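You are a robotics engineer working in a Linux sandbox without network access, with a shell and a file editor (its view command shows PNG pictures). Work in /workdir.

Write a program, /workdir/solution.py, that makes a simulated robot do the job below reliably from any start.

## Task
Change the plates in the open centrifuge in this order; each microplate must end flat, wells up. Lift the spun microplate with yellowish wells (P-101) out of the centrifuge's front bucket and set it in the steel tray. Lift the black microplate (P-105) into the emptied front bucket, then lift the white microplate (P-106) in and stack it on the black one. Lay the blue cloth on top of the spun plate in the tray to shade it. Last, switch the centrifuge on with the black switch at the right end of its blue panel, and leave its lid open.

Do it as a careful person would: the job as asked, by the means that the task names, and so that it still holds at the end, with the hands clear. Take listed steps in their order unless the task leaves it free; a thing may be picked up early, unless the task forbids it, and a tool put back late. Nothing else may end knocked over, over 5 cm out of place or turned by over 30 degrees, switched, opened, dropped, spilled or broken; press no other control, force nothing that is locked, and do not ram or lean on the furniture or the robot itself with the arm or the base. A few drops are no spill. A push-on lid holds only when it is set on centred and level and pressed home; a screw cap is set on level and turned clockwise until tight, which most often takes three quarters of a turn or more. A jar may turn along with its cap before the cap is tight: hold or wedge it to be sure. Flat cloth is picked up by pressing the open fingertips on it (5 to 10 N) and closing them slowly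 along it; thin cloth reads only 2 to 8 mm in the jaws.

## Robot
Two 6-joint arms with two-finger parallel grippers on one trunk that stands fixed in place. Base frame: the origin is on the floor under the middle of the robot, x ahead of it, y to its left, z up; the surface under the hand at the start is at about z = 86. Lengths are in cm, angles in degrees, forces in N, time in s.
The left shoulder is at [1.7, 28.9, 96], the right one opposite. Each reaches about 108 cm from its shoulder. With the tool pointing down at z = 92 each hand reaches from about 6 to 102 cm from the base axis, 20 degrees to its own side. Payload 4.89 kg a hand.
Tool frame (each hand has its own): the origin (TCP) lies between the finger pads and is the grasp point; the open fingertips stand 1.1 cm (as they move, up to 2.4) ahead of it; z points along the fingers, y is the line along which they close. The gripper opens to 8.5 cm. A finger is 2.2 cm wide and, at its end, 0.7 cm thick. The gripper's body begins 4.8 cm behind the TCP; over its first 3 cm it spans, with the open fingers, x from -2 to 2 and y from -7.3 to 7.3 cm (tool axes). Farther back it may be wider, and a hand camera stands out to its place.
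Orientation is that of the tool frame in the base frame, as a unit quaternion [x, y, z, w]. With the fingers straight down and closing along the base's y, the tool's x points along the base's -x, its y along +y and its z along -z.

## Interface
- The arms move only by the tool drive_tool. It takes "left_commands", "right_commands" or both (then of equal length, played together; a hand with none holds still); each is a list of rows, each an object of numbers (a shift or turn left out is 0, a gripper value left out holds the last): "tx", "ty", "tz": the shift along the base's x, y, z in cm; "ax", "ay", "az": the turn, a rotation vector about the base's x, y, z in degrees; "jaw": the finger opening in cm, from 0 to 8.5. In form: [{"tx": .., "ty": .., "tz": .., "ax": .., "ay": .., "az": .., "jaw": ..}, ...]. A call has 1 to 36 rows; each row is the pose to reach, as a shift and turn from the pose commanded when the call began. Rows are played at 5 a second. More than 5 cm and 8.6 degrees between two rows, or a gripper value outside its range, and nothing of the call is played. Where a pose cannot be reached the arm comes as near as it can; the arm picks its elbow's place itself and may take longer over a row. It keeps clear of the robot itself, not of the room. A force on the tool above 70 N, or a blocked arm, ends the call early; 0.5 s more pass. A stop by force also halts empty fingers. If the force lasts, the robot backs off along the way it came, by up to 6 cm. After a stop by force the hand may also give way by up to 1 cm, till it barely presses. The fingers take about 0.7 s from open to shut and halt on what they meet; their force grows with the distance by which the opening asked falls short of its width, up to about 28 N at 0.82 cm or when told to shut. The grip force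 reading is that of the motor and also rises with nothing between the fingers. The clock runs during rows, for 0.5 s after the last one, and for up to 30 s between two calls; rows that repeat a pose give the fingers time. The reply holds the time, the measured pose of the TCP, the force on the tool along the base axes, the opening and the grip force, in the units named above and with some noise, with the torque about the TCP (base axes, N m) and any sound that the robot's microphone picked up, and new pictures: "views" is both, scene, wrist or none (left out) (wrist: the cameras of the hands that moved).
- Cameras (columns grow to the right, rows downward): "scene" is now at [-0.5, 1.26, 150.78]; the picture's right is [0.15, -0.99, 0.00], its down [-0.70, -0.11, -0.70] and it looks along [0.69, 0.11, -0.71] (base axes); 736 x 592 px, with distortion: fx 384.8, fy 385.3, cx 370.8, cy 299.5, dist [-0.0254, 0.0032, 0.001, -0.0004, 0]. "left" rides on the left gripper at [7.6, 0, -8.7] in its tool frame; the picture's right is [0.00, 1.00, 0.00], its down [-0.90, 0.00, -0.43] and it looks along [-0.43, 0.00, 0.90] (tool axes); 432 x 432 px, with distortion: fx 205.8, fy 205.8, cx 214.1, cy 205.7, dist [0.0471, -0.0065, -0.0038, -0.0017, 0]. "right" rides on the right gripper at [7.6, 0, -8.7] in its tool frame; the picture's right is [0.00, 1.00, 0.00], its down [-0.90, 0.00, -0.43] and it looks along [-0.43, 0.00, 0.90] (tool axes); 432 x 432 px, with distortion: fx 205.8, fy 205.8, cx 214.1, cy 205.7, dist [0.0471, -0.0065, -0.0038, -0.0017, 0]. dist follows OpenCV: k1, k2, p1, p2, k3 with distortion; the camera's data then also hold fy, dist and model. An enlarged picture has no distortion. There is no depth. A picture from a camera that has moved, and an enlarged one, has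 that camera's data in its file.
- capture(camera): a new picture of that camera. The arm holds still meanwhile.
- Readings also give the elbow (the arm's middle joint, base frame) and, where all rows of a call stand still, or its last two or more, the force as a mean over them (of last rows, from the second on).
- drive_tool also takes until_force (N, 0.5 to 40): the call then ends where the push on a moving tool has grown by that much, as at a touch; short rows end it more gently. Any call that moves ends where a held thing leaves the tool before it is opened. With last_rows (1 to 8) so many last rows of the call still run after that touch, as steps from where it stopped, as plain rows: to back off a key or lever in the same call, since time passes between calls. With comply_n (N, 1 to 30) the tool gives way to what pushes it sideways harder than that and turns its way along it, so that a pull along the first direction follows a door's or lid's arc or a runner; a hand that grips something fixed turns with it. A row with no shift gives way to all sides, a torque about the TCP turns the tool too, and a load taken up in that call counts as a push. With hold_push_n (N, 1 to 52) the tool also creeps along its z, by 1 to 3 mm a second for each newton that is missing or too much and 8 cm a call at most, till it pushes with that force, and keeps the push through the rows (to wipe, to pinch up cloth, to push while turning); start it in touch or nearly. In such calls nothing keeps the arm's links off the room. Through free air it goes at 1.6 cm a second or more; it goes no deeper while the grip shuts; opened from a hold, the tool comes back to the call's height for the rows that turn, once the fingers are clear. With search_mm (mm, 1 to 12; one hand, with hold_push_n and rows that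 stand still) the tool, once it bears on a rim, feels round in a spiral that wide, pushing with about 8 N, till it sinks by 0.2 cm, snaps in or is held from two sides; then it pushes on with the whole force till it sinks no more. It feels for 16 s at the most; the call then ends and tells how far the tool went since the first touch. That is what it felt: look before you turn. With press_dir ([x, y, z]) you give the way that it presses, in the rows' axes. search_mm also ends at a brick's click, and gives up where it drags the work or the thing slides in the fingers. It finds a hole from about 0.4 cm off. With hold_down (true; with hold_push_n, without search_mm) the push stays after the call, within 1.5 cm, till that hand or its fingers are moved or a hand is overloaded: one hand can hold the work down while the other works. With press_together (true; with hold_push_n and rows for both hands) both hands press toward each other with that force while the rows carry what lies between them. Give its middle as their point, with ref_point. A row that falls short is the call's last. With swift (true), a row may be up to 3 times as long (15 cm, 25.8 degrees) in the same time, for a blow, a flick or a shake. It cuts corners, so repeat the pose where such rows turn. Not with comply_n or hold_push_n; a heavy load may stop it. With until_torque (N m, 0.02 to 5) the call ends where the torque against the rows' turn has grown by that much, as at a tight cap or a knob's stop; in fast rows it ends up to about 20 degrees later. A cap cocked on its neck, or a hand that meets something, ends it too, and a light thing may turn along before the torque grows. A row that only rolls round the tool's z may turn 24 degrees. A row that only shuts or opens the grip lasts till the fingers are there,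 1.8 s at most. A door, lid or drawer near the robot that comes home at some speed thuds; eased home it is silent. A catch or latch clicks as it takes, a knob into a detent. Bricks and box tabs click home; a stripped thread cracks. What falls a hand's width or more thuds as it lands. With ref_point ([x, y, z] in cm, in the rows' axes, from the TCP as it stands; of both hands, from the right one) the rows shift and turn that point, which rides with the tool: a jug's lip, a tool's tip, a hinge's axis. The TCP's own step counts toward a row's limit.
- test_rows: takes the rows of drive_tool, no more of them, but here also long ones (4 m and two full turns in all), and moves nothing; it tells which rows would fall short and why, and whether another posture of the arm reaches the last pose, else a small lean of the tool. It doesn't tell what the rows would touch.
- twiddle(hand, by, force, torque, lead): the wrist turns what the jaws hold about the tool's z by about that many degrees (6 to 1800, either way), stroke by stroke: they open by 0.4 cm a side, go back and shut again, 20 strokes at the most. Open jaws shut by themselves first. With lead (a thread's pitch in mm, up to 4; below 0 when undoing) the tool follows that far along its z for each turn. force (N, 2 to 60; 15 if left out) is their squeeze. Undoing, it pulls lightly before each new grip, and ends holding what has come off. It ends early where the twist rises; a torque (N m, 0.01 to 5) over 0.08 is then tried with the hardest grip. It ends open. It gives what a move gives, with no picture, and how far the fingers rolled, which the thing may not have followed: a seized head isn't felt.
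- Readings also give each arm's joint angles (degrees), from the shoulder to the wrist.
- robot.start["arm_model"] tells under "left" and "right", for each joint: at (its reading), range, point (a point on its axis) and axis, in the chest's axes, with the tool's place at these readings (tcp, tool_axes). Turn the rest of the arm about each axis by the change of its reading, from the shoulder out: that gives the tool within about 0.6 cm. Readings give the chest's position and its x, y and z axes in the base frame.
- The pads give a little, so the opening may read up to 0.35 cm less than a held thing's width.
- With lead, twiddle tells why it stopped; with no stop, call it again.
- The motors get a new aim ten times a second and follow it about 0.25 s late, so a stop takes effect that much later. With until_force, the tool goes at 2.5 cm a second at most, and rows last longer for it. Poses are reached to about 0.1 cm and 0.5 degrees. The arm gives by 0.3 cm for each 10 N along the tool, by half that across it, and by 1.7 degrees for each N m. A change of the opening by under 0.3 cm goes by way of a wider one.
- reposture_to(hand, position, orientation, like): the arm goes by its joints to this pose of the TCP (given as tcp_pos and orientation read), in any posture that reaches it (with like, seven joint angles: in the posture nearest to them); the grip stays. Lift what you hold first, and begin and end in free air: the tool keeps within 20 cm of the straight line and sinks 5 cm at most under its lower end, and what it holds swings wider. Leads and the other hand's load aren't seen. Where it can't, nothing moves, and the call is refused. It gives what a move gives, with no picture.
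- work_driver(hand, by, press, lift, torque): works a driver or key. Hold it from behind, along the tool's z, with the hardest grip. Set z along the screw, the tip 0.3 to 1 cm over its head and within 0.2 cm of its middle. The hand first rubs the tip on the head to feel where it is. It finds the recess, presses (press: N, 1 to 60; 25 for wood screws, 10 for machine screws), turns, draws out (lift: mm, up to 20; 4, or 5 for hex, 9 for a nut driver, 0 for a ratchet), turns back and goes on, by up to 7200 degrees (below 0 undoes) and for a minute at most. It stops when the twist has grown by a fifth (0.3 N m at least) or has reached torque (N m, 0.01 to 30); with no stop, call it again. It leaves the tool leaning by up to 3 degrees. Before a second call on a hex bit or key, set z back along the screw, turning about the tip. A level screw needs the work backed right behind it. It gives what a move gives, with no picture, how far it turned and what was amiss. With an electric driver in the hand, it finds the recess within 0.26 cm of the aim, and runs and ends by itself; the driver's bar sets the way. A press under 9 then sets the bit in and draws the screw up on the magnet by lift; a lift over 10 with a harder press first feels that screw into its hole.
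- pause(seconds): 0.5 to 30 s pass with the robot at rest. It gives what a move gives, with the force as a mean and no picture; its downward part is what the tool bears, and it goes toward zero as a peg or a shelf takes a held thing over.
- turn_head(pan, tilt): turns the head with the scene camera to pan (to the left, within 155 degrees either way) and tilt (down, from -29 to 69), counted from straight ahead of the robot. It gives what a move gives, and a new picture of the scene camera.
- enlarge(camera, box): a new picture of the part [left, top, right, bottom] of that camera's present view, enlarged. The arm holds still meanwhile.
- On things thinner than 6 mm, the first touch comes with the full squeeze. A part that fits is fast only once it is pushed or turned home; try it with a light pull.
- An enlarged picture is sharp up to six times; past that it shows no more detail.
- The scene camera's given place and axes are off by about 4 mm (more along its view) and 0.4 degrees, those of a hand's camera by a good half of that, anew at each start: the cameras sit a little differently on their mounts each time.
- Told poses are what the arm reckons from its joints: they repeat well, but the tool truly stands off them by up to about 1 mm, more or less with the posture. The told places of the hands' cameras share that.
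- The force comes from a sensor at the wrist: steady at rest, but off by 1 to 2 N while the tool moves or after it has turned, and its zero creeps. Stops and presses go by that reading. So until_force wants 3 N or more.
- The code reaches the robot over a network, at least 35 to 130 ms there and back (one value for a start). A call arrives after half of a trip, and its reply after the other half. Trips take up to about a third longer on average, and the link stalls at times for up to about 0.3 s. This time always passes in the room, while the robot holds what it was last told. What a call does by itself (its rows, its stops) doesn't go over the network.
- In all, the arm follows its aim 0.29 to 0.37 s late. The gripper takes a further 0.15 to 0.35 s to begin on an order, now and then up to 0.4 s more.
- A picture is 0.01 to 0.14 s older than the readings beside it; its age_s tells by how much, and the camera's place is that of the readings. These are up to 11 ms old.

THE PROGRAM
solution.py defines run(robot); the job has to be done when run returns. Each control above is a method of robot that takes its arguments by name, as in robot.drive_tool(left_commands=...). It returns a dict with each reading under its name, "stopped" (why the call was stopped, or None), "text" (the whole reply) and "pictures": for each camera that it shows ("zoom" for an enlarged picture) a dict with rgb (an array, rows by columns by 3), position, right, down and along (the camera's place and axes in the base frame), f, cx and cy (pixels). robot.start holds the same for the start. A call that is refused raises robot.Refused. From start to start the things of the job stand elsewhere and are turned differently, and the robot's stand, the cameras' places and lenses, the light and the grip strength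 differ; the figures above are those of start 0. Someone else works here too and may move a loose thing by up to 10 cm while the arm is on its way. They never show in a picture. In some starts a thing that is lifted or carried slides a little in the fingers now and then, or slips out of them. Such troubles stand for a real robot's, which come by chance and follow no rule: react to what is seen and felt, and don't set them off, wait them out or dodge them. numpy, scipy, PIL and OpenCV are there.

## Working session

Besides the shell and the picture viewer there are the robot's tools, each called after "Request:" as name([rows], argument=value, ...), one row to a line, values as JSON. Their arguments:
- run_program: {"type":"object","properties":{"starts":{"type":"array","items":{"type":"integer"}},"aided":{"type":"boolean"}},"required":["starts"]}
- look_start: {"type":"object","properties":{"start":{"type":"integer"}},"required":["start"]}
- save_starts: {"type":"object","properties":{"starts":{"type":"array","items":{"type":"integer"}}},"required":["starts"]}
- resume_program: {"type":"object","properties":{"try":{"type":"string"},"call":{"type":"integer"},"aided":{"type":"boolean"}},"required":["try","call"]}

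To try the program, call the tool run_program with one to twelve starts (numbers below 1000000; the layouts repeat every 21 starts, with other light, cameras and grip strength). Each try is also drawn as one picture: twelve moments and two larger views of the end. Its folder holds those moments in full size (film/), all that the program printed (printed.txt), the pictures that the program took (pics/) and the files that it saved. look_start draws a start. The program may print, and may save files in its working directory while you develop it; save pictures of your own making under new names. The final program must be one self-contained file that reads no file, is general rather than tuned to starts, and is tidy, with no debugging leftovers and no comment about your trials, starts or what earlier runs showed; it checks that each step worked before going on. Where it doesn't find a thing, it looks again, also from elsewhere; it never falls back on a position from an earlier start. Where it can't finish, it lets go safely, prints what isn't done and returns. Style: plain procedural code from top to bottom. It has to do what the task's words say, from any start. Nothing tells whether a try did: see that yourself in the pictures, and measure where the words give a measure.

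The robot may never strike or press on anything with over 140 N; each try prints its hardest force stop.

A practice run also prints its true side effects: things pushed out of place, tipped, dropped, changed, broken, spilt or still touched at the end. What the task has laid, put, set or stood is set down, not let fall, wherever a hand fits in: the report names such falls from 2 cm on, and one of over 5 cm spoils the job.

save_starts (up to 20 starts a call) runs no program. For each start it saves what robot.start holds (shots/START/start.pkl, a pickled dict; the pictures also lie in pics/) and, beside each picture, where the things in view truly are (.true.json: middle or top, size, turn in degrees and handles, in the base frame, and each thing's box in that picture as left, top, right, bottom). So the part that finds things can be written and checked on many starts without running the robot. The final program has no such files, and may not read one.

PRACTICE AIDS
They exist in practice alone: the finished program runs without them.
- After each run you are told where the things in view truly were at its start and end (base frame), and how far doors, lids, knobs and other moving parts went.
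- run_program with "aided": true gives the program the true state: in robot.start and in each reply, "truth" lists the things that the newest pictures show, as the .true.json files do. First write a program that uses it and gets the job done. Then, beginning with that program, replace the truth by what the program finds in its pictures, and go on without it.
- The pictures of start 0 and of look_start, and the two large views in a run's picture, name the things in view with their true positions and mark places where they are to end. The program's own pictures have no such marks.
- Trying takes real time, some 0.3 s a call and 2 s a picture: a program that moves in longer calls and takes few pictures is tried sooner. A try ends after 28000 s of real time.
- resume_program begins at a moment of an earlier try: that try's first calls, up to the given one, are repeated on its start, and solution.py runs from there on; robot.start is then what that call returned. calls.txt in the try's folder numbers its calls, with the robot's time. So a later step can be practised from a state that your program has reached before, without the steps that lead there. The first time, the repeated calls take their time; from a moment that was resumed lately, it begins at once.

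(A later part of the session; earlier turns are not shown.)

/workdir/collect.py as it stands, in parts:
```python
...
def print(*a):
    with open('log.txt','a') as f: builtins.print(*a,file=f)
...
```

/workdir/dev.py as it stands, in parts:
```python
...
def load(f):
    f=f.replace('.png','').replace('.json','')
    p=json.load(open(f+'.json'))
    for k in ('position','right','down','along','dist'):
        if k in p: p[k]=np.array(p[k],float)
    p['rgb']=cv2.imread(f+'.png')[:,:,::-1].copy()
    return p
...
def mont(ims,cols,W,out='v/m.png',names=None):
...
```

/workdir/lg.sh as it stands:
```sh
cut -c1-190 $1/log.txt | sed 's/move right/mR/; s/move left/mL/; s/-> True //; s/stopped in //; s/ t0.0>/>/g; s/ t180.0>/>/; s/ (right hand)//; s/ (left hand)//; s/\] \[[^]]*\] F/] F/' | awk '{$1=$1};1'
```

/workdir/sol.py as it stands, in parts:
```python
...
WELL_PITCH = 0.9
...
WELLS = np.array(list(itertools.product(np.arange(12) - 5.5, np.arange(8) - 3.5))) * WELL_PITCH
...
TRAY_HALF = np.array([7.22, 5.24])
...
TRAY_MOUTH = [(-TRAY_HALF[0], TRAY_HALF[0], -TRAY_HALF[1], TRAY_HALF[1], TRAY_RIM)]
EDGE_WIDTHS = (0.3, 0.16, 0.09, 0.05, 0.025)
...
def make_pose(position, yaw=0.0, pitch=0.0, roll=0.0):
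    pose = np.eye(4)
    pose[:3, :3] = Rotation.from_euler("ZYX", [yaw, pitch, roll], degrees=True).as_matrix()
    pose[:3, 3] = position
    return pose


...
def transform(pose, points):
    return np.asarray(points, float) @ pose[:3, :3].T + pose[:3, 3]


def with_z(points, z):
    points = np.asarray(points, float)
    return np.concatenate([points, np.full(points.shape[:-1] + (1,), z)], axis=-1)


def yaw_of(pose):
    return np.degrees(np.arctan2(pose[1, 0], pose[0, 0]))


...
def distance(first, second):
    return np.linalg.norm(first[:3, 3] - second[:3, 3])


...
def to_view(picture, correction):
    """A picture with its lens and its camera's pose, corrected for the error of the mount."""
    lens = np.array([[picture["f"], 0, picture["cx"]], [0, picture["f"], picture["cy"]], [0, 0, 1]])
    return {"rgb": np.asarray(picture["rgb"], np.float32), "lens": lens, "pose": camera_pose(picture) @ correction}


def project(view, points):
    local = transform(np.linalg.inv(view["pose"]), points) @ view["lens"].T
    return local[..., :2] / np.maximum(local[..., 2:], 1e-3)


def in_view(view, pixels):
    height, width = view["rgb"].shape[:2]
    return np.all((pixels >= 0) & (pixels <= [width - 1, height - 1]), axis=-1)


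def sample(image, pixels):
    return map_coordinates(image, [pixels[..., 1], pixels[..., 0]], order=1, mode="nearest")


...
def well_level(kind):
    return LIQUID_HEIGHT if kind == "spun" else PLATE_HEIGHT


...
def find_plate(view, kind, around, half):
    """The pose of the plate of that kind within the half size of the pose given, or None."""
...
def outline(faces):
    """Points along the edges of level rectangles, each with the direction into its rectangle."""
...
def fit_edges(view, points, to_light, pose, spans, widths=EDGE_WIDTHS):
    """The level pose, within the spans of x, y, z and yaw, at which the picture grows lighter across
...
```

```bash
cd /workdir && cat > t5.py <<'E'
from dev import load, mont, np, cv2
from sol import *
import glob
cases=[('011_start4',142,(37.8,-4.4,-12)),('011_start6',120,(39.81,-1.97,0)),('011_start42',138,(44.69,2.78,7.2)),('011_start50',151,(40.74,-.81,24.3)),('011_start51',129,(41.57,-1.3,26.4)),('011_start52',120,(38.45,-1.88,0.2))]
ims=[]
for r,n,(x,y,a) in cases:
    p=load(f'runs/{r}/pics/{n:03d}_zoom'); v=to_view(p,np.eye(4)); g=make_pose([x,y,86],a)
    pts,inw=outline(TRAY_MOUTH); sh=-pts[:,0]>TRAY_HALF[0]-3
    for spans,w in (((1.6,1.6,0,3),EDGE_WIDTHS[2:]),((1.6,1.6,0.6,3),EDGE_WIDTHS[2:]),((1.6,1.6,0,3),EDGE_WIDTHS[1:3]),((1.6,1.6,0,3),EDGE_WIDTHS[1:2])):
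        t,m=fit_edges(v,pts[sh],-inw[sh],g,spans,w); print(r,spans,w,t[:3,3].round(2),round(yaw_of(t),1),round(m,2))
    im=p['rgb'].copy(); im=cv2.resize(im,None,fx=2,fy=2)
    for q in project(v,transform(g,pts)): cv2.circle(im,tuple((q*2+.5).astype(int)),1,(255,0,0),-1)
    ims.append(im)
mont(ims,3,600)
E
python3 t5.py
```

```text
011_start4 (1.6, 1.6, 0, 3) (0.09, 0.05, 0.025) [37.29 -4.3  86.  ] -11.8 0.37
011_start4 (1.6, 1.6, 0.6, 3) (0.09, 0.05, 0.025) [37.35 -4.2  86.31] -12.2 0.88
011_start4 (1.6, 1.6, 0, 3) (0.16, 0.09) [37.29 -4.34 86.  ] -11.9 0.62
011_start4 (1.6, 1.6, 0, 3) (0.16,) [37.29 -4.27 86.  ] -13.1 0.96
011_start6 (1.6, 1.6, 0, 3) (0.09, 0.05, 0.025) [41.43 -0.25 86.  ] -2.1 0.0
011_start6 (1.6, 1.6, 0.6, 3) (0.09, 0.05, 0.025) [41.35 -0.45 85.6 ] 0.7 0.0
011_start6 (1.6, 1.6, 0, 3) (0.16, 0.09) [40.78 -0.23 86.  ] -2.1 0.0
011_start6 (1.6, 1.6, 0, 3) (0.16,) [40.71 -0.31 86.  ] -3.4 0.0
011_start42 (1.6, 1.6, 0, 3) (0.09, 0.05, 0.025) [42.91  1.   86.  ] 3.0 0.0
011_start42 (1.6, 1.6, 0.6, 3) (0.09, 0.05, 0.025) [46.47  4.56 85.82] 3.0 0.0
011_start42 (1.6, 1.6, 0, 3) (0.16, 0.09) [46.28  4.59 86.  ] 2.6 0.0
011_start42 (1.6, 1.6, 0, 3) (0.16,) [46.35  4.44 86.  ] 3.8 0.0
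011_start50 (1.6, 1.6, 0, 3) (0.09, 0.05, 0.025) [38.96 -2.59 86.  ] 20.1 0.0
011_start50 (1.6, 1.6, 0.6, 3) (0.09, 0.05, 0.025) [41.72  0.97 85.21] 21.4 0.0
011_start50 (1.6, 1.6, 0, 3) (0.16, 0.09) [42.33  0.93 86.  ] 19.7 0.0
011_start50 (1.6, 1.6, 0, 3) (0.16,) [42.4   0.85 86.  ] 20.9 0.0
011_start51 (1.6, 1.6, 0, 3) (0.09, 0.05, 0.025) [39.79 -3.08 86.  ] 22.2 0.0
011_start51 (1.6, 1.6, 0.6, 3) (0.09, 0.05, 0.025) [42.8   0.48 85.18] 22.2 0.0
011_start51 (1.6, 1.6, 0, 3) (0.16, 0.09) [39.76 -3.11 86.  ] 21.8 0.0
011_start51 (1.6, 1.6, 0, 3) (0.16,) [39.91 -2.96 86.  ] 23.0 0.0
011_start52 (1.6, 1.6, 0, 3) (0.09, 0.05, 0.025) [40.23 -0.56 86.  ] -4.0 0.0
011_start52 (1.6, 1.6, 0.6, 3) (0.09, 0.05, 0.025) [40.23 -0.14 86.42] -4.0 0.0
011_start52 (1.6, 1.6, 0, 3) (0.16, 0.09) [40.26 -0.49 86.  ] -3.8 0.0
011_start52 (1.6, 1.6, 0, 3) (0.16,) [40.11 -0.34 86.  ] -3.2 0.0
```

View /workdir/v/m.png

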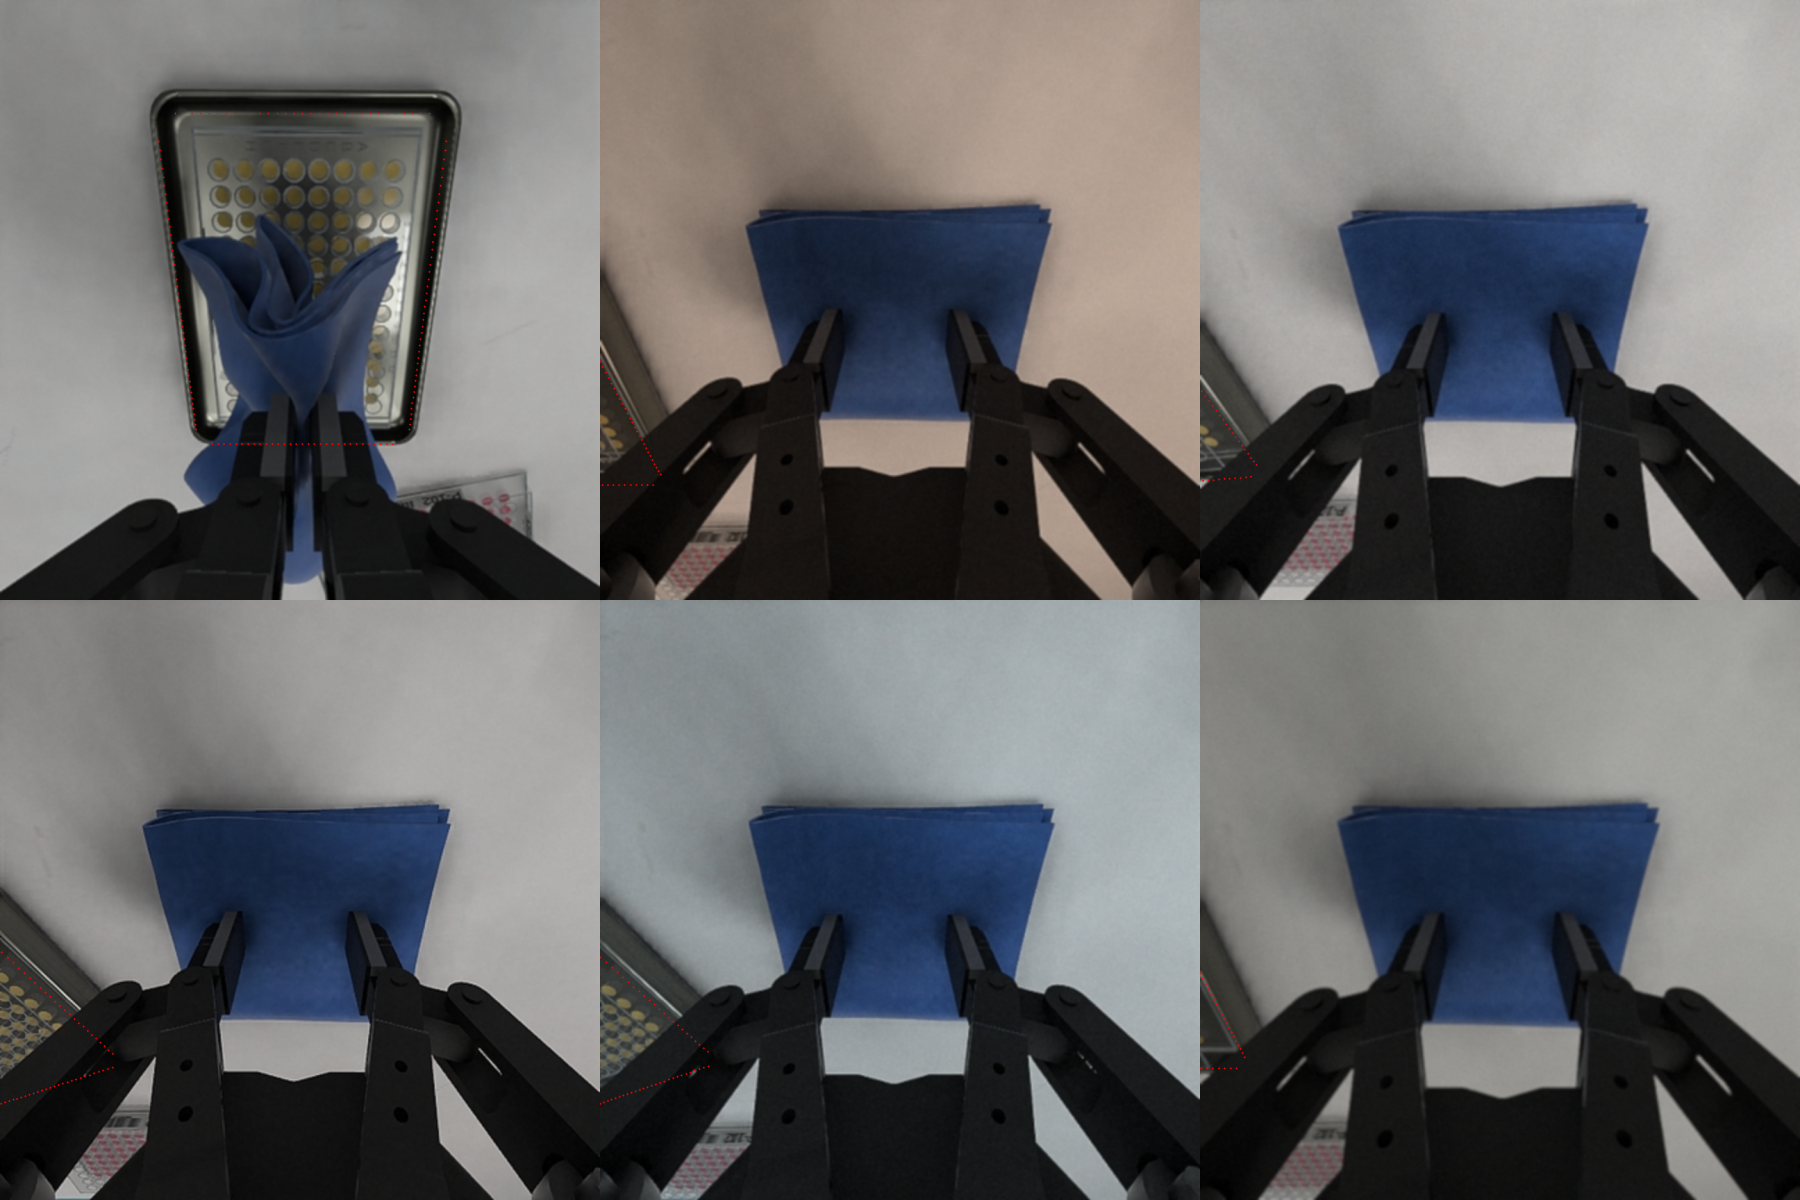

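```bash
cd /workdir && sed -i "s/start6',120/start6',125/; s/start42',138/start42',143/; s/start50',151/start50',156/; s/start51',129/start51',134/; s/start52',120/start52',125/" t5.py && python3 t5.py | grep -v "(0.16"
```

```text
011_start4 (1.6, 1.6, 0, 3) (0.09, 0.05, 0.025) [37.29 -4.3  86.  ] -11.8 0.37
011_start4 (1.6, 1.6, 0.6, 3) (0.09, 0.05, 0.025) [37.35 -4.2  86.31] -12.2 0.88
011_start6 (1.6, 1.6, 0, 3) (0.09, 0.05, 0.025) [39.79 -2.19 86.  ] 0.1 0.8
011_start6 (1.6, 1.6, 0.6, 3) (0.09, 0.05, 0.025) [39.77 -2.08 85.71] -0.2 0.96
011_start42 (1.6, 1.6, 0, 3) (0.09, 0.05, 0.025) [44.69  2.68 86.  ] 7.3 0.76
011_start42 (1.6, 1.6, 0.6, 3) (0.09, 0.05, 0.025) [44.67  2.71 85.8 ] 7.7 0.94
011_start50 (1.6, 1.6, 0, 3) (0.09, 0.05, 0.025) [40.73 -0.8  86.  ] 24.4 0.94
011_start50 (1.6, 1.6, 0.6, 3) (0.09, 0.05, 0.025) [40.65 -0.71 85.77] 24.3 0.99
011_start51 (1.6, 1.6, 0, 3) (0.09, 0.05, 0.025) [41.6  -1.31 86.  ] 26.1 0.9
011_start51 (1.6, 1.6, 0.6, 3) (0.09, 0.05, 0.025) [41.52 -1.25 85.69] 25.9 0.95
011_start52 (1.6, 1.6, 0, 3) (0.09, 0.05, 0.025) [38.47 -1.88 86.  ] 0.2 0.91
011_start52 (1.6, 1.6, 0.6, 3) (0.09, 0.05, 0.025) [38.46 -1.88 86.06] 0.2 0.92
```

View /workdir/v/m.png

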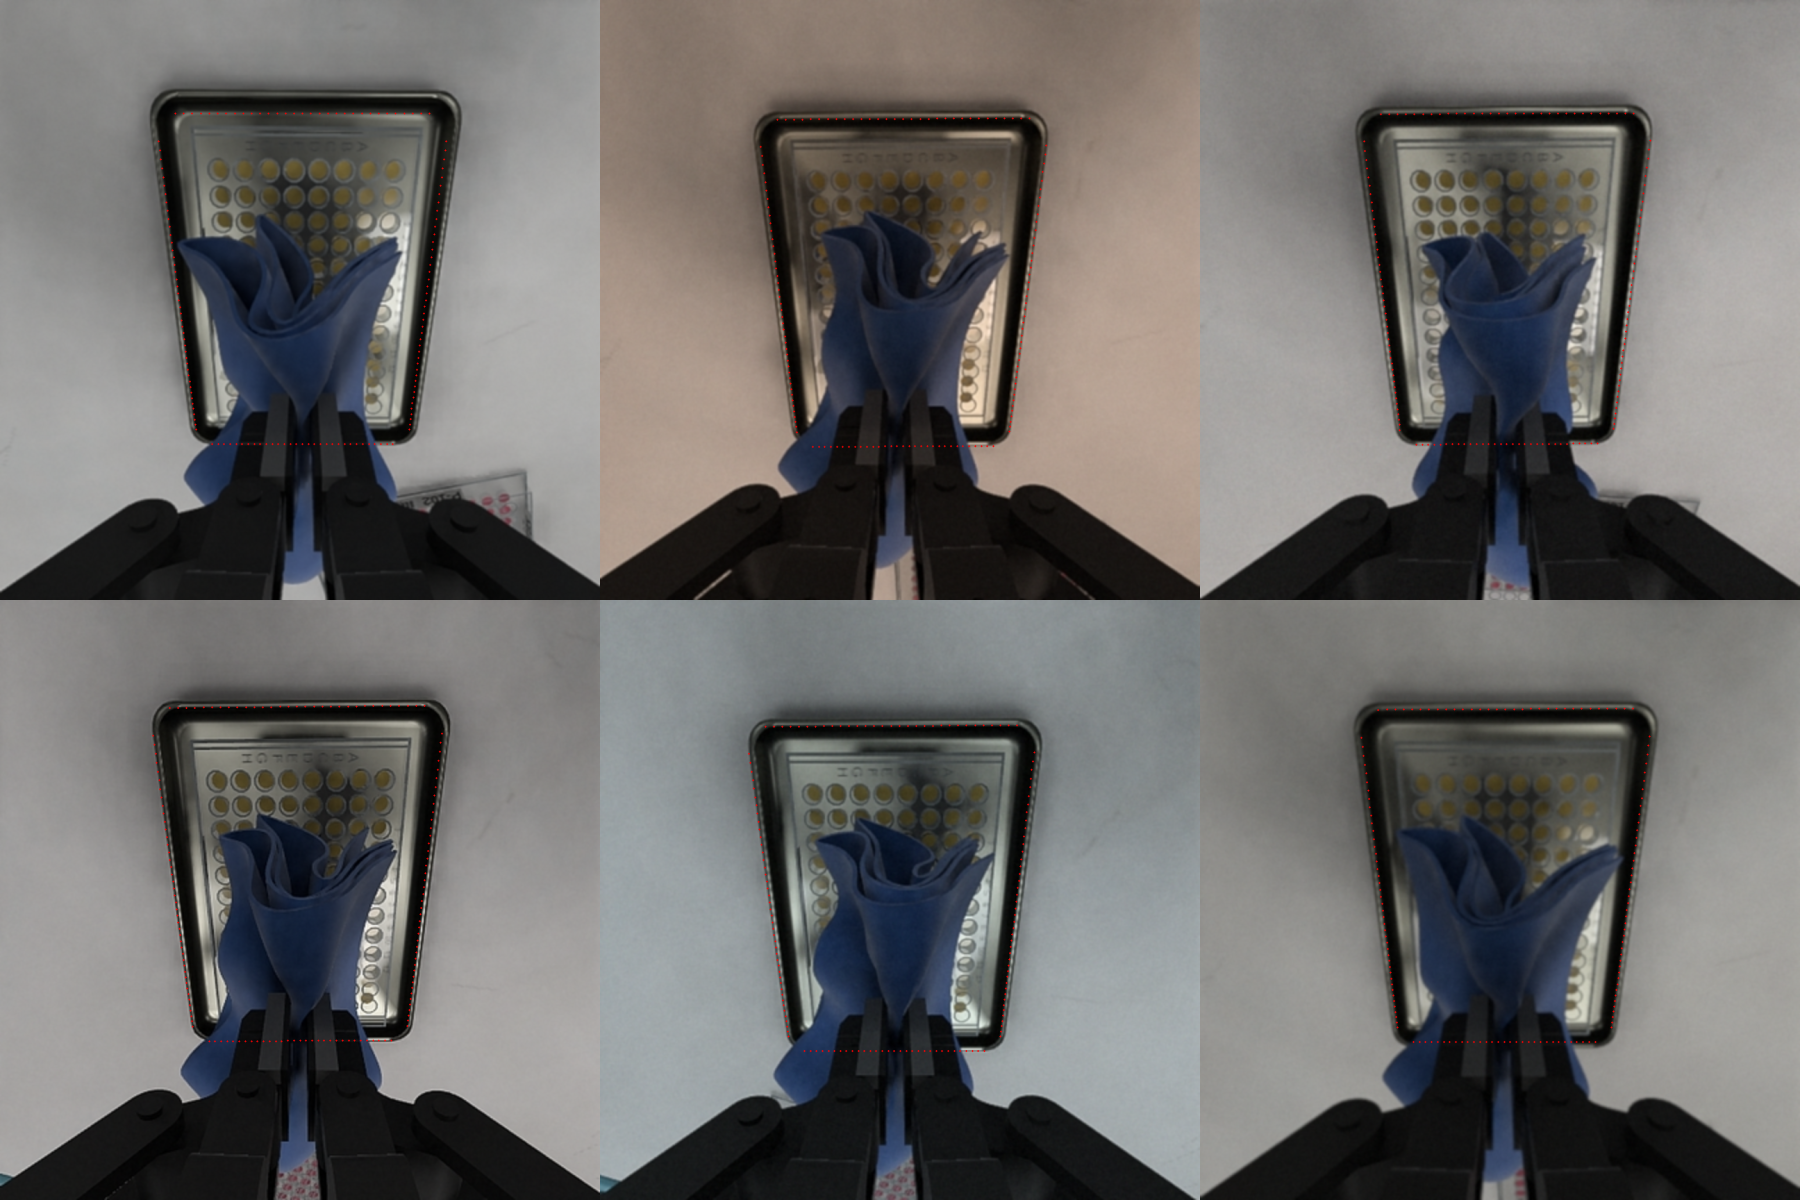

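```bash
cd /workdir && python3 summ.py 011; for s in 4 6 51; do echo == $s; grep -n -B3 -A3 "white.*-> None" runs/011_start$s/log.txt | cut -c1-170; done
```

```text
runs/011_start4 e0.13 cal0.45 e0.65 
   spun e0.19 e0.99 touch1.19 e0.89 True 
   black hold(-0.01,-0.38,t2.3) hold(0.02,-0.48,t2.4) touch1.11 e0.72 True 
   white SLIP@<58.14 -15.40 91.31 err=[-0.64 -2.1  -0.02] None:white False 
   white None:white None:white touch1.24 True 
   cloth touch1.53 e0.43 e0.23 e0.36 e0.21 e0.38 e0.25 e0.38 e0.22 touch1.84
runs/011_start42 e0.60 cal0.48 e0.72 
   spun e0.72 hold(0.03,-0.20,t5.4) e1.00 hold(0.02,-0.12,t4.9) touch1.23 e1.00 True 
   black SLIP@<49.17 -15.05 91.51 err=[-0.03 -0.04  0.07] PICKFAIL False 
   black touch1.11 e0.85 True 
   white hold(0.04,-0.29,t3.5) hold(0.00,-0.25,t3.4) touch1.09 True 
   cloth touch1.45 e0.73 touch0.96 None:spun s1.00 s0.00 touch0.05 s0.35
runs/011_start50 e0.15 cal0.53 e0.69 
   spun e0.29 hold(-0.21,-0.75,t8.4) e1.00 hold(-0.21,-0.72,t8.7) touch0.93 e0.92 True 
   black SLIP@<80.31 -10.25 91.31 err=[ 0.   -0.01  0.09] False 
   black SLIP@<80.31 -10.25 91.31 err=[ 0.02 -0.02  0.06] False 
   black hold(0.01,-0.42,t2.6) touch0.97 e0.73 True 
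   white touch1.24 True 
   cloth touch1.55 e0.93 touch0.82 None:spun s1.00 s0.00 touch0. s0.30
runs/011_start51 e0.34 cal0.68 e0.74 
   spun e0.47 e1.00 touch1.15 e0.93 True 
   black touch1.22 e0.76 True 
   white None:white PICKFAIL False 
   white hold(-0.16,-0.61,t7.2) hold(-0.12,-0.64,t7.2) touch0.87 True 
   cloth touch1.58 e0.90 touch0.99 None:spun s1.00 s0.00 touch0.01 s0.37
runs/011_start52 e-0.20 cal0.54 e0.64 
   spun e0.20 hold(0.27,-0.46,t0.2) e0.99 hold(-0.14,-0.51,t6.3) touch0.96 e0.82 True 
   black hold(0.00,-0.45,t3.6) hold(0.01,-0.51,t3.7) touch1.06 e0.71 True 
   white hold(-0.12,-0.47,t4.5) hold(-0.13,-0.51,t4.5) touch0.99 True 
   cloth touch1.5 e0.90 touch0.76 None:spun s1.00 s0.00 touch0.06 s0.30
runs/011_start6 e-0.29 cal0.42 e0.81 
   spun e0.41 e1.00 hold(0.19,-0.41,t0.1) touch1.21 e0.95 True 
   black touch1.33 e0.83 True 
   white hold(-0.03,-0.32,t2.0) None:white hold(0.00,-0.40,t2.1) touch1.11 True 
   cloth touch1.52 e0.84 touch0.78 None:spun s0.97 s0.00 touch0.04 s0.38
== 4
121- > locate_plate white <58.69 -17.64 86.38 y-6.6 t0.0>
122-   move right <57.50 -17.50 91.98 y173.4 t160.2> -> True t=116.6 err=[-0.05 -0.04 -0.04] [-0.1 -0.1 -0.1] F=[0.6, 1.6, -1.7] jaw=0.0  
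123-   move right <55.01 -17.21 99.31 y173.4 t160.0> -> True t=118.1 err=[-0.06 -0.04 -0.02] [ 0.  -0.1  0. ] F=[0.2, 0.8, -1.5] jaw=8.47  
124:   find_plate white <58.69 -17.64 86.38 y-6.6 t0.0> -> None 
125-   find_plate white <58.69 -17.64 86.38 y-6.6 t0.0> -> <55.22 -28.34 86.00 y-38.5 t0.0> 
126-   move right <52.33 -26.04 98.92 y141.5 t160.0> -> True t=120.3 err=[-0.09 -0.04 -0.  ] [-0.2 -0.1 -0.2] F=[0.0, 0.6, -1.0] jaw=8.47  
127-   find_plate white <55.22 -28.34 86.00 y-38.5 t0.0> -> <55.25 -28.34 85.96 y-38.5 t0.0> 
--
144-   measure_hold white -> True <0.02 -0.07 -0.05 y0.1 t0.2>
145-   move right <101.53 -24.97 89.74 y180.0 t160.0> -> True t=136.2 err=[-0.04 -0.09  0.05] [-0.  -0.1  0.3] F=[-0.8, 1.1, -1.5] jaw=8.0  
146-  > set_plate_down white <102.74 -25.05 82.58 y0.1 t0.0>
147:    find_plate white <102.71 -25.13 87.82 y0.3 t0.0> -> None 
148:    find_plate white <102.71 -25.13 87.82 y0.3 t0.0> -> None 
149-    measure_hold white -> True <0.02 -0.07 -0.05 y0.1 t0.2>
150-    move right <101.53 -24.97 89.74 y180.0 t160.0> -> True t=138.4 err=[-0.05 -0.12  0.  ] [-0.  -0.1  0.3] F=[0.0, 1.2, -1.1] jaw=8.0  
151-    move right <101.53 -24.97 83.37 y180.0 t160.0> -> False t=142.0 err=[-0.03 -0.09  1.24] [-0.2 -0.1  0.3] F=[-0.2, 0.0, 0.1] jaw=8.0 stopped in row 15 (right hand)
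== 6
123-   measure_hold white -> True <-0.03 -0.08 -0.32 y0.1 t2.0>
124-   move right <101.41 -20.01 90.30 y179.7 t160.0> -> True t=119.0 err=[-0.04  0.03  0.03] [0.  0.2 0.1] F=[0.1, -0.1, -0.7] jaw=8.01  
125-  > set_plate_down white <102.58 -20.10 82.65 y-0.2 t0.0>
126:    find_plate white <102.53 -20.07 88.08 y-0.1 t2.2> -> None 
127-    find_plate white <102.53 -20.07 88.08 y-0.1 t2.2> -> <102.56 -20.06 88.01 y-0.2 t2.3> 
128-    measure_hold white -> True <0.00 -0.08 -0.40 y0.1 t2.1>
129-    move right <101.37 -20.01 90.38 y179.7 t160.0> -> True t=120.1 err=[0.01 0.02 0.02] [0.  0.2 0.1] F=[0.4, 0.0, -0.9] jaw=8.01  
== 51
108- < locate_plate -> <56.06 -42.84 86.00 y-88.1 t0.0> 
109- > pick_plate white <56.06 -42.84 86.00 y-88.1 t0.0>
110-   move right <56.02 -41.64 90.13 y91.9 t160.0> -> True t=108.3 err=[0.03 0.01 0.02] [-0.1  0.2 -0.4] F=[0.1, 1.5, 1.6] jaw=8.52  
111:   find_plate white <56.06 -42.84 86.00 y-88.1 t0.0> -> None 
112-   find_plate white <56.06 -42.84 86.00 y-88.1 t0.0> -> <60.93 -37.18 85.95 y-89.5 t0.0> 
113- < pick_plate -> False 
114- > locate_plate white <56.06 -42.84 86.00 y-88.1 t0.0>
```

```bash
cd /workdir && cat > t6.py <<'E'
from dev import load, mont, np, cv2
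import sol
from sol import *
ol=sol.looks_like
def ll(view, kind, pose, wells):
    def colours(places):
        pixels = project(view, transform(pose, with_z(places, well_level(kind))))
        return np.column_stack([sample(view["rgb"][..., channel], pixels) for channel in range(3)])
    inside, between = colours(wells), colours(wells - np.sign(wells) * WELL_PITCH / 2)
    print('  looks',len(wells),np.percentile(inside[:, 0], [20,50]) + 5, np.percentile(between[:, 0], [20,50]) + 5, ol(view,kind,pose,wells))
    return ol(view,kind,pose,wells)
sol.looks_like=ll
ims=[]
for r,n,g in (('011_start4',101,make_pose([102.71,-25.13,87.82])),('011_start4',102,make_pose([102.71,-25.13,87.82])),('011_start6',86,make_pose([102.5,-20.1,88.08])),('011_start6',88,make_pose([102.5,-20.1,88.08])),('011_start6',104,make_pose([102.5,-20.1,88.08])),('011_start6',105,make_pose([102.5,-20.1,88.08])),('011_start4',120,make_pose([102.71,-25.13,87.82])),('011_start4',121,make_pose([102.71,-25.13,87.82]))):
    p=load(f'runs/{r}/pics/{n:03d}_zoom'); print(r,n,p['position'])
    if p['position'][0]<85: continue
    f=find_plate(to_view(p,np.eye(4)),'white',g,12); print(None if f is None else f[:3,3]); ims.append(p['rgb'])
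mont(ims,4,450)
E
python3 t6.py
```

```text
011_start4 101 [ 44.99 -16.11 104.84]
011_start4 102 [ 45.   -16.12 104.84]
011_start6 86 [ -1.48  -2.78 149.92]
011_start6 88 [ 40.65 -42.47 104.82]
011_start6 104 [ 91.29 -20.    95.89]
  looks 96 [33.944 41.893] [ 92.119 164.135] False
None
011_start6 105 [ 91.3  -20.02  95.85]
  looks 96 [41.57  49.317] [137.383 231.59 ] True
[102.139 -20.052  88.408]
011_start4 120 [ 91.44 -25.13  95.24]
  looks 96 [36.755 41.534] [ 93.273 168.731] False
None
011_start4 121 [ 91.43 -25.13  95.25]
  looks 96 [29.048 32.288] [ 94.898 164.752] False
None
```

View /workdir/v/m.png

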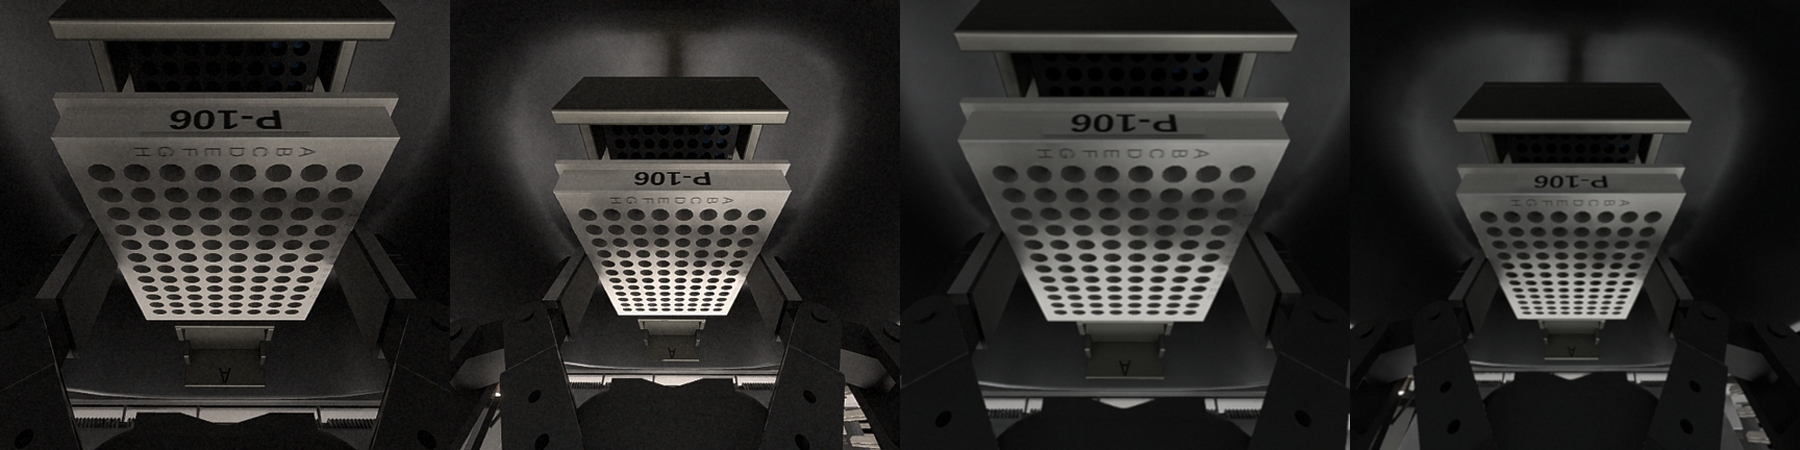

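```bash
cd /workdir && cat > t7.py <<'E'
from dev import load, mont, np, cv2, data, pickle, glob
from sol import *
import re,collections
CAL=pickle.load(open('cal.pkl','rb'))
def stats(view, kind, pose, wells):
    def colours(places):
        pixels = project(view, transform(pose, with_z(places, well_level(kind))))
        return np.column_stack([sample(view["rgb"][..., channel], pixels) for channel in range(3)])
    inside, between = colours(wells), colours(wells - np.sign(wells) * WELL_PITCH / 2)
    a=np.percentile(inside[:, 0], [20,50]) + 5; b=np.percentile(between[:, 0], [20,50]) + 5
    return [*b,*(a/b)]
R=collections.defaultdict(list)
for f in sorted(glob.glob('runs/009_*/d*.pkl')):
    p=pickle.load(open(f,'rb')); tag=re.sub(r'd\d+_','',f.split('/')[-1][:-4]); s=f.split('/')[1].replace('start','s')
    if 'rgb' not in p or 'dist' in p: continue
    v=to_view(p,np.eye(4))
    for name,t in p['truth'].items():
        if 'plate' not in name or 'centre' not in t: continue
        g=make_pose(np.array(t['centre'])-[0,0,.72],t['yaw']+90)
        if in_view(v,project(v,transform(g,with_z(WELLS,1.4)))).mean()<.9: continue
        import sol
        got=[]
        sol.looks_like=lambda view,kind,pose,wells: got.append((distance(pose,g),stats(view,kind,pose,wells))) or True
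        find_plate(v,'white',g,9)
        got=[x for x in got if x[0]<2.5]
        if got: R[(name[-22:],tag)].append(got[0][1])
for k in sorted(R):
    a=np.array(R[k]); print(k,len(a),'p20 %3.0f-%3.0f p50 %3.0f-%3.0f r20 %.2f-%.2f r50 %.2f-%.2f'%tuple(np.c_[a.min(0),a.max(0)].ravel()))
E
timeout 550 python3 t7.py
```

```text
('black microplate', 'bench') 8 p20  38- 55 p50  42- 61 r20 0.09-0.13 r50 0.08-0.14
('black microplate', 'black_held') 8 p20  15- 67 p50  25-106 r20 0.16-0.37 r50 0.12-0.45
('black microplate', 'black_high') 8 p20  32- 58 p50  35- 85 r20 0.09-0.39 r50 0.07-0.33
('black microplate', 'black_lifted') 8 p20  22- 40 p50  25- 64 r20 0.16-0.43 r50 0.17-0.37
('black microplate', 'black_mid') 8 p20  27- 39 p50  29- 57 r20 0.13-0.54 r50 0.13-0.44
('black microplate', 'black_placed') 8 p20  41- 90 p50  43-110 r20 0.09-0.44 r50 0.09-0.49
('black microplate', 'white_placed') 8 p20 148-227 p50 164-244 r20 0.25-0.39 r50 0.24-0.44
('clear microplate', 'clear_lifted') 1 p20 144-144 p50 152-152 r20 0.84-0.84 r50 0.90-0.90
('clear microplate', 'clear_placed') 2 p20 145-153 p50 156-166 r20 0.87-0.90 r50 0.83-0.86
('white microplate', 'bench') 8 p20 171-203 p50 178-212 r20 0.21-0.25 r50 0.24-0.28
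('white microplate', 'black_lifted') 2 p20 183-185 p50 187-192 r20 0.36-0.40 r50 0.40-0.44
('white microplate', 'calib') 40 p20 152-224 p50 171-235 r20 0.13-0.35 r50 0.13-0.36
('white microplate', 'centrifuge') 2 p20 185-191 p50 188-193 r20 0.26-0.28 r50 0.27-0.29
('white microplate', 'white_held') 8 p20  97-177 p50 173-234 r20 0.35-0.41 r50 0.23-0.36
('white microplate', 'white_high') 9 p20 169-202 p50 174-205 r20 0.11-0.33 r50 0.13-0.35
('white microplate', 'white_lifted') 9 p20 116-152 p50 132-197 r20 0.19-0.34 r50 0.24-0.35
('white microplate', 'white_mid') 9 p20 141-186 p50 147-195 r20 0.12-0.32 r50 0.21-0.36
('white microplate', 'white_placed') 8 p20 148-227 p50 164-244 r20 0.25-0.39 r50 0.24-0.44
```

```bash
cd /workdir && sh lg.sh runs/011_start50 | sed -n '70,140p' | cut -c1-200; grep "left the tool" runs/011_start*/log.txt | cut -c1-330; cat runs/011_start50/printed.txt
```

```text
mR <44.11 -15.65 90.14 y179.9 t160.0> t=68.3 err=[-0.03 0.05 0.04] F=[0.5, 0.4, 2.3] jaw=8.51
find_plate black <45.31 -15.65 86.02 y-0.1> -> <45.31 -15.69 86.00 y-0.2>
mR <44.11 -15.69 89.94 y179.8 t160.0> t=69.3 err=[-0.05 -0.01 0.05] F=[0.7, 0.4, 2.1] jaw=8.51
mR <44.11 -15.69 87.94 y179.8 t160.0> t=71.2 err=[-0.01 -0.03 0.01] F=[-0.2, -0.6, 0.0] jaw=8.51
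find_plate black <45.31 -15.69 86.02 y-0.2> -> <45.30 -15.69 86.00 y-0.2>
mR <44.11 -15.69 87.94 y179.8 t160.0> t=72.9 err=[-0.02 -0.02 0.05] F=[0.1, -0.7, 0.2] jaw=7.99
mR <44.11 -15.69 91.31 y179.8 t160.0> t=74.4 err=[-0.05 -0.03 0.03] F=[0.0, -0.4, -0.8] jaw=7.99
< pick_plate
> deliver_to_bucket black
mR <58.31 -10.14 91.31 y179.7 t160.0> t=76.3 err=[ 0.03 -0.01 0.02] F=[-0.4, -0.5, -0.6] jaw=7.99
mR <80.31 -10.25 91.31 y179.7 t160.0> -> False t=79.0 err=[ 0. -0.01 0.09] F=[-0.5, 0.1, -0.4] jaw=0.0 row 8: the held thing left the t
< deliver_to_bucket -> None
> locate_plate black <81.51 -10.27 86.39 y-0.2>
mR <80.31 -10.25 91.99 y179.7 t160.0> t=79.9 err=[-0.02 0.01 -0.01] F=[-0.1, -0.9, -0.2] jaw=0.0
mR <77.81 -10.25 99.31 y179.8 t160.0> t=81.4 err=[-0. -0.01 0.11] F=[-0.1, -0.1, 0.0] jaw=8.48
find_plate black <81.51 -10.27 86.39 y-0.2> -> <75.58 -9.27 85.59 y89.7>
mR <75.56 -12.97 98.51 y-90.3 t160.0> t=85.1 err=[ 0.01 -0.03 0.07] F=[-2.4, -0.4, -6.8] jaw=8.48
find_plate black <75.58 -9.27 85.59 y89.7> -> <72.88 -10.14 85.56 y-0.2>
mR <69.18 -10.13 98.48 y179.8 t160.0> t=88.7 err=[ 0.01 -0.03 0.04] F=[-0.2, -0.4, -0.3] jaw=8.48
find_plate black <72.88 -10.14 85.56 y-0.2> -> <72.91 -10.15 85.57 y-0.3>
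< locate_plate -> <72.91 -10.15 85.57 y-0.3>
lies_on <102.72 -20.02 81.22 y-0.1> 0.60 -> False
> pick_plate black <72.91 -10.15 85.57 y-0.3>
mR <71.71 -10.14 89.69 y179.7 t160.0> t=90.7 err=[-0.08 -0.05 0.05] F=[-0.7, -0.6, -0.4] jaw=8.48
find_plate black <72.91 -10.15 85.57 y-0.3> -> <72.90 -10.18 85.57 y-0.3>
mR <71.71 -10.18 89.49 y179.7 t160.0> t=91.7 err=[-0.01 -0.04 0.08] F=[0.0, -0.4, -0.5] jaw=8.48
mR <71.71 -10.18 87.49 y179.7 t160.0> t=93.5 err=[ 0.03 -0.06 0.03] F=[0.3, -0.1, 0.2] jaw=8.48
find_plate black <72.91 -10.18 85.57 y-0.3> -> <72.89 -10.18 85.57 y-0.3>
mR <71.71 -10.18 87.49 y179.7 t160.0> t=96.0 err=[-0.04 -0.02 0.06] F=[-0.2, -0.1, 0.0] jaw=7.99
mR <71.71 -10.18 91.31 y179.7 t160.0> t=97.4 err=[-0.04 -0.04 0.08] F=[-0.2, -0.1, -0.3] jaw=7.99
< pick_plate
> deliver_to_bucket black
mR <80.31 -10.25 91.31 y179.7 t160.0> -> False t=99.7 err=[ 0.02 -0.02 0.06] F=[0.1, -0.4, 0.0] jaw=0.0 row 3: the held thing left the to
< deliver_to_bucket -> None
> locate_plate black <81.53 -10.27 86.39 y-0.2>
mR <80.33 -10.25 91.99 y179.7 t160.0> t=100.6 err=[-0.02 -0.02 0.04] F=[0.1, -0.4, 0.0] jaw=0.0
mR <77.83 -10.26 99.31 y179.8 t160.0> t=102.1 err=[-0.03 -0.06 0.04] F=[-0.1, 0.0, 0.1] jaw=8.51
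find_plate black <81.53 -10.27 86.39 y-0.2> -> <78.85 -10.04 86.10 y-0.8 t4.8>
mR <75.15 -9.99 99.03 y179.2 t160.0> t=103.5 err=[-0.05 -0.06 0.03] F=[0.1, -0.1, -0.1] jaw=8.51
find_plate black <78.85 -10.04 86.10 y-0.8 t4.8> -> <78.86 -10.08 86.11 y-0.7 t4.8>
< locate_plate -> <78.86 -10.08 86.11 y-0.7 t4.8>
lies_on <102.72 -20.02 81.22 y-0.1> 0.60 -> False
> pick_plate black <78.86 -10.08 86.11 y-0.7 t4.8>
mR <77.50 -10.07 90.13 y179.2 t155.2> t=105.5 err=[-0.06 -0.07 0.07] F=[0.0, -0.1, 0.7] jaw=8.51
find_plate black <78.86 -10.08 86.11 y-0.7 t4.8> -> <78.83 -10.10 86.11 y-0.8 t4.7>
mR <77.33 -10.10 89.92 y179.1 t155.2> t=106.6 err=[ 0.01 -0. 0.09] F=[0.5, 0.0, 0.8] jaw=8.51
mR <77.50 -10.09 87.93 y179.1 t155.2> t=108.8 err=[-0.02 -0.03 0.04] F=[-0.3, 0.0, 0.0] jaw=8.51
find_plate black <78.86 -10.10 86.11 y-0.8 t4.8> -> <78.84 -10.11 86.11 y-0.8 t4.7>
mR <77.50 -10.09 87.93 y179.1 t155.2> t=110.6 err=[-0.02 -0.02 0.07] F=[-0.3, -0.1, 0.1] jaw=7.99
mR <77.66 -10.08 91.31 y179.2 t160.0> t=112.1 err=[-0.05 -0.05 0.06] F=[-0.2, 0.1, -1.3] jaw=7.99
< pick_plate
> deliver_to_bucket black
mR <80.31 -10.25 91.31 y179.7 t160.0> t=113.0 err=[-0.02 0.02 0.1 ] F=[-0.4, 0.3, -0.8] jaw=7.99
mR <85.26 -19.97 91.31 y179.7 t160.0> t=114.4 err=[-0. -0.02 0.11] F=[-0.3, 0.5, -0.9] jaw=7.99
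find_plate black <86.46 -19.99 89.50 y-0.2 t0.1> -> <86.49 -19.95 89.38 y-0.3>
measure_hold black <0.03 0.05 -0.11 y-0.0 t0.1>
mR <101.49 -20.07 89.87 y179.9 t160.0> t=116.4 err=[-0.04 -0.04 0.03] F=[-0.2, 0.1, -0.6] jaw=7.99
> set_plate_down black <102.72 -20.02 81.22 y-0.1>
find_plate black <102.68 -20.07 87.86 y-0.3> -> <102.66 -20.07 87.56 y-0.2 t2.5>
measure_hold black <0.01 0.04 -0.42 y-0.0 t2.6>
mR <101.52 -20.06 90.46 y179.9 t160.0> t=117.4 err=[-0.06 -0.06 0.05] F=[-0.4, -0.1, -1.7] jaw=7.99
mR <101.52 -20.06 82.66 y179.9 t160.0> -> False t=121.9 err=[0.05 0.02 0.97] F=[-0.1, 0.2, -0.6] jaw=7.99 row 20: the force on the tool c
mR <101.52 -20.06 83.63 y179.9 t160.0> t=123.4 err=[0.04 0.01 0.13] F=[-0.1, 0.0, 0.4] jaw=8.51
< set_plate_down -> None
< deliver_to_bucket -> None
> locate_plate black <102.77 -20.01 81.42 y-0.2>
mR <101.52 -20.06 91.99 y179.9 t160.0> t=125.5 err=[-0.04 -0.01 0.08] F=[0.3, 0.1, 0.0] jaw=8.51
mR <99.07 -19.99 95.99 y179.8 t160.0> t=127.0 err=[-0.04 -0.02 0.11] F=[0.0, 0.2, 0.3] jaw=8.51
find_plate black <102.77 -20.01 81.42 y-0.2> -> <102.79 -19.95 81.23 y-0.3>
< locate_plate -> <102.79 -19.95 81.23 y-0.3>
> measure_bucket
runs/011_start4/log.txt:   move right <58.14 -15.40 91.31 y-179.9 t160.0> -> False t=115.7 err=[-0.64 -2.1  -0.02] [ 0.   0.2 -6.7] F=[0.5, 0.7, -1.2] jaw=0.0 stopped in row 10 (right hand): the held thing left the tool; the commanded pose is now th 
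runs/011_start42/log.txt:   move right <49.17 -15.05 91.51 y-13.6 t141.0> -> False t=88.9 err=[-0.03 -0.04  0.07] [-0.1 -0.2 -0.1] F=[-0.2, -0.2, -0.4] jaw=2.95 stopped in row 4 (right hand): the held thing left the tool; the commanded pose is now the 
runs/011_start50/log.txt:   move right <80.31 -10.25 91.31 y179.7 t160.0> -> False t=79.0 err=[ 0.   -0.01  0.09] [-0.1 -0.   0. ] F=[-0.5, 0.1, -0.4] jaw=0.0 stopped in row 8 (right hand): the held thing left the tool; the commanded pose is now the 
runs/011_start50/log.txt:   move right <80.31 -10.25 91.31 y179.7 t160.0> -> False t=99.7 err=[ 0.02 -0.02  0.06] [ 0.  -0.   0.1] F=[0.1, -0.4, 0.0] jaw=0.0 stopped in row 3 (right hand): the held thing left the tool; the commanded pose is now the 
The plates are changed, the spun one is shaded and the centrifuge is on.
```

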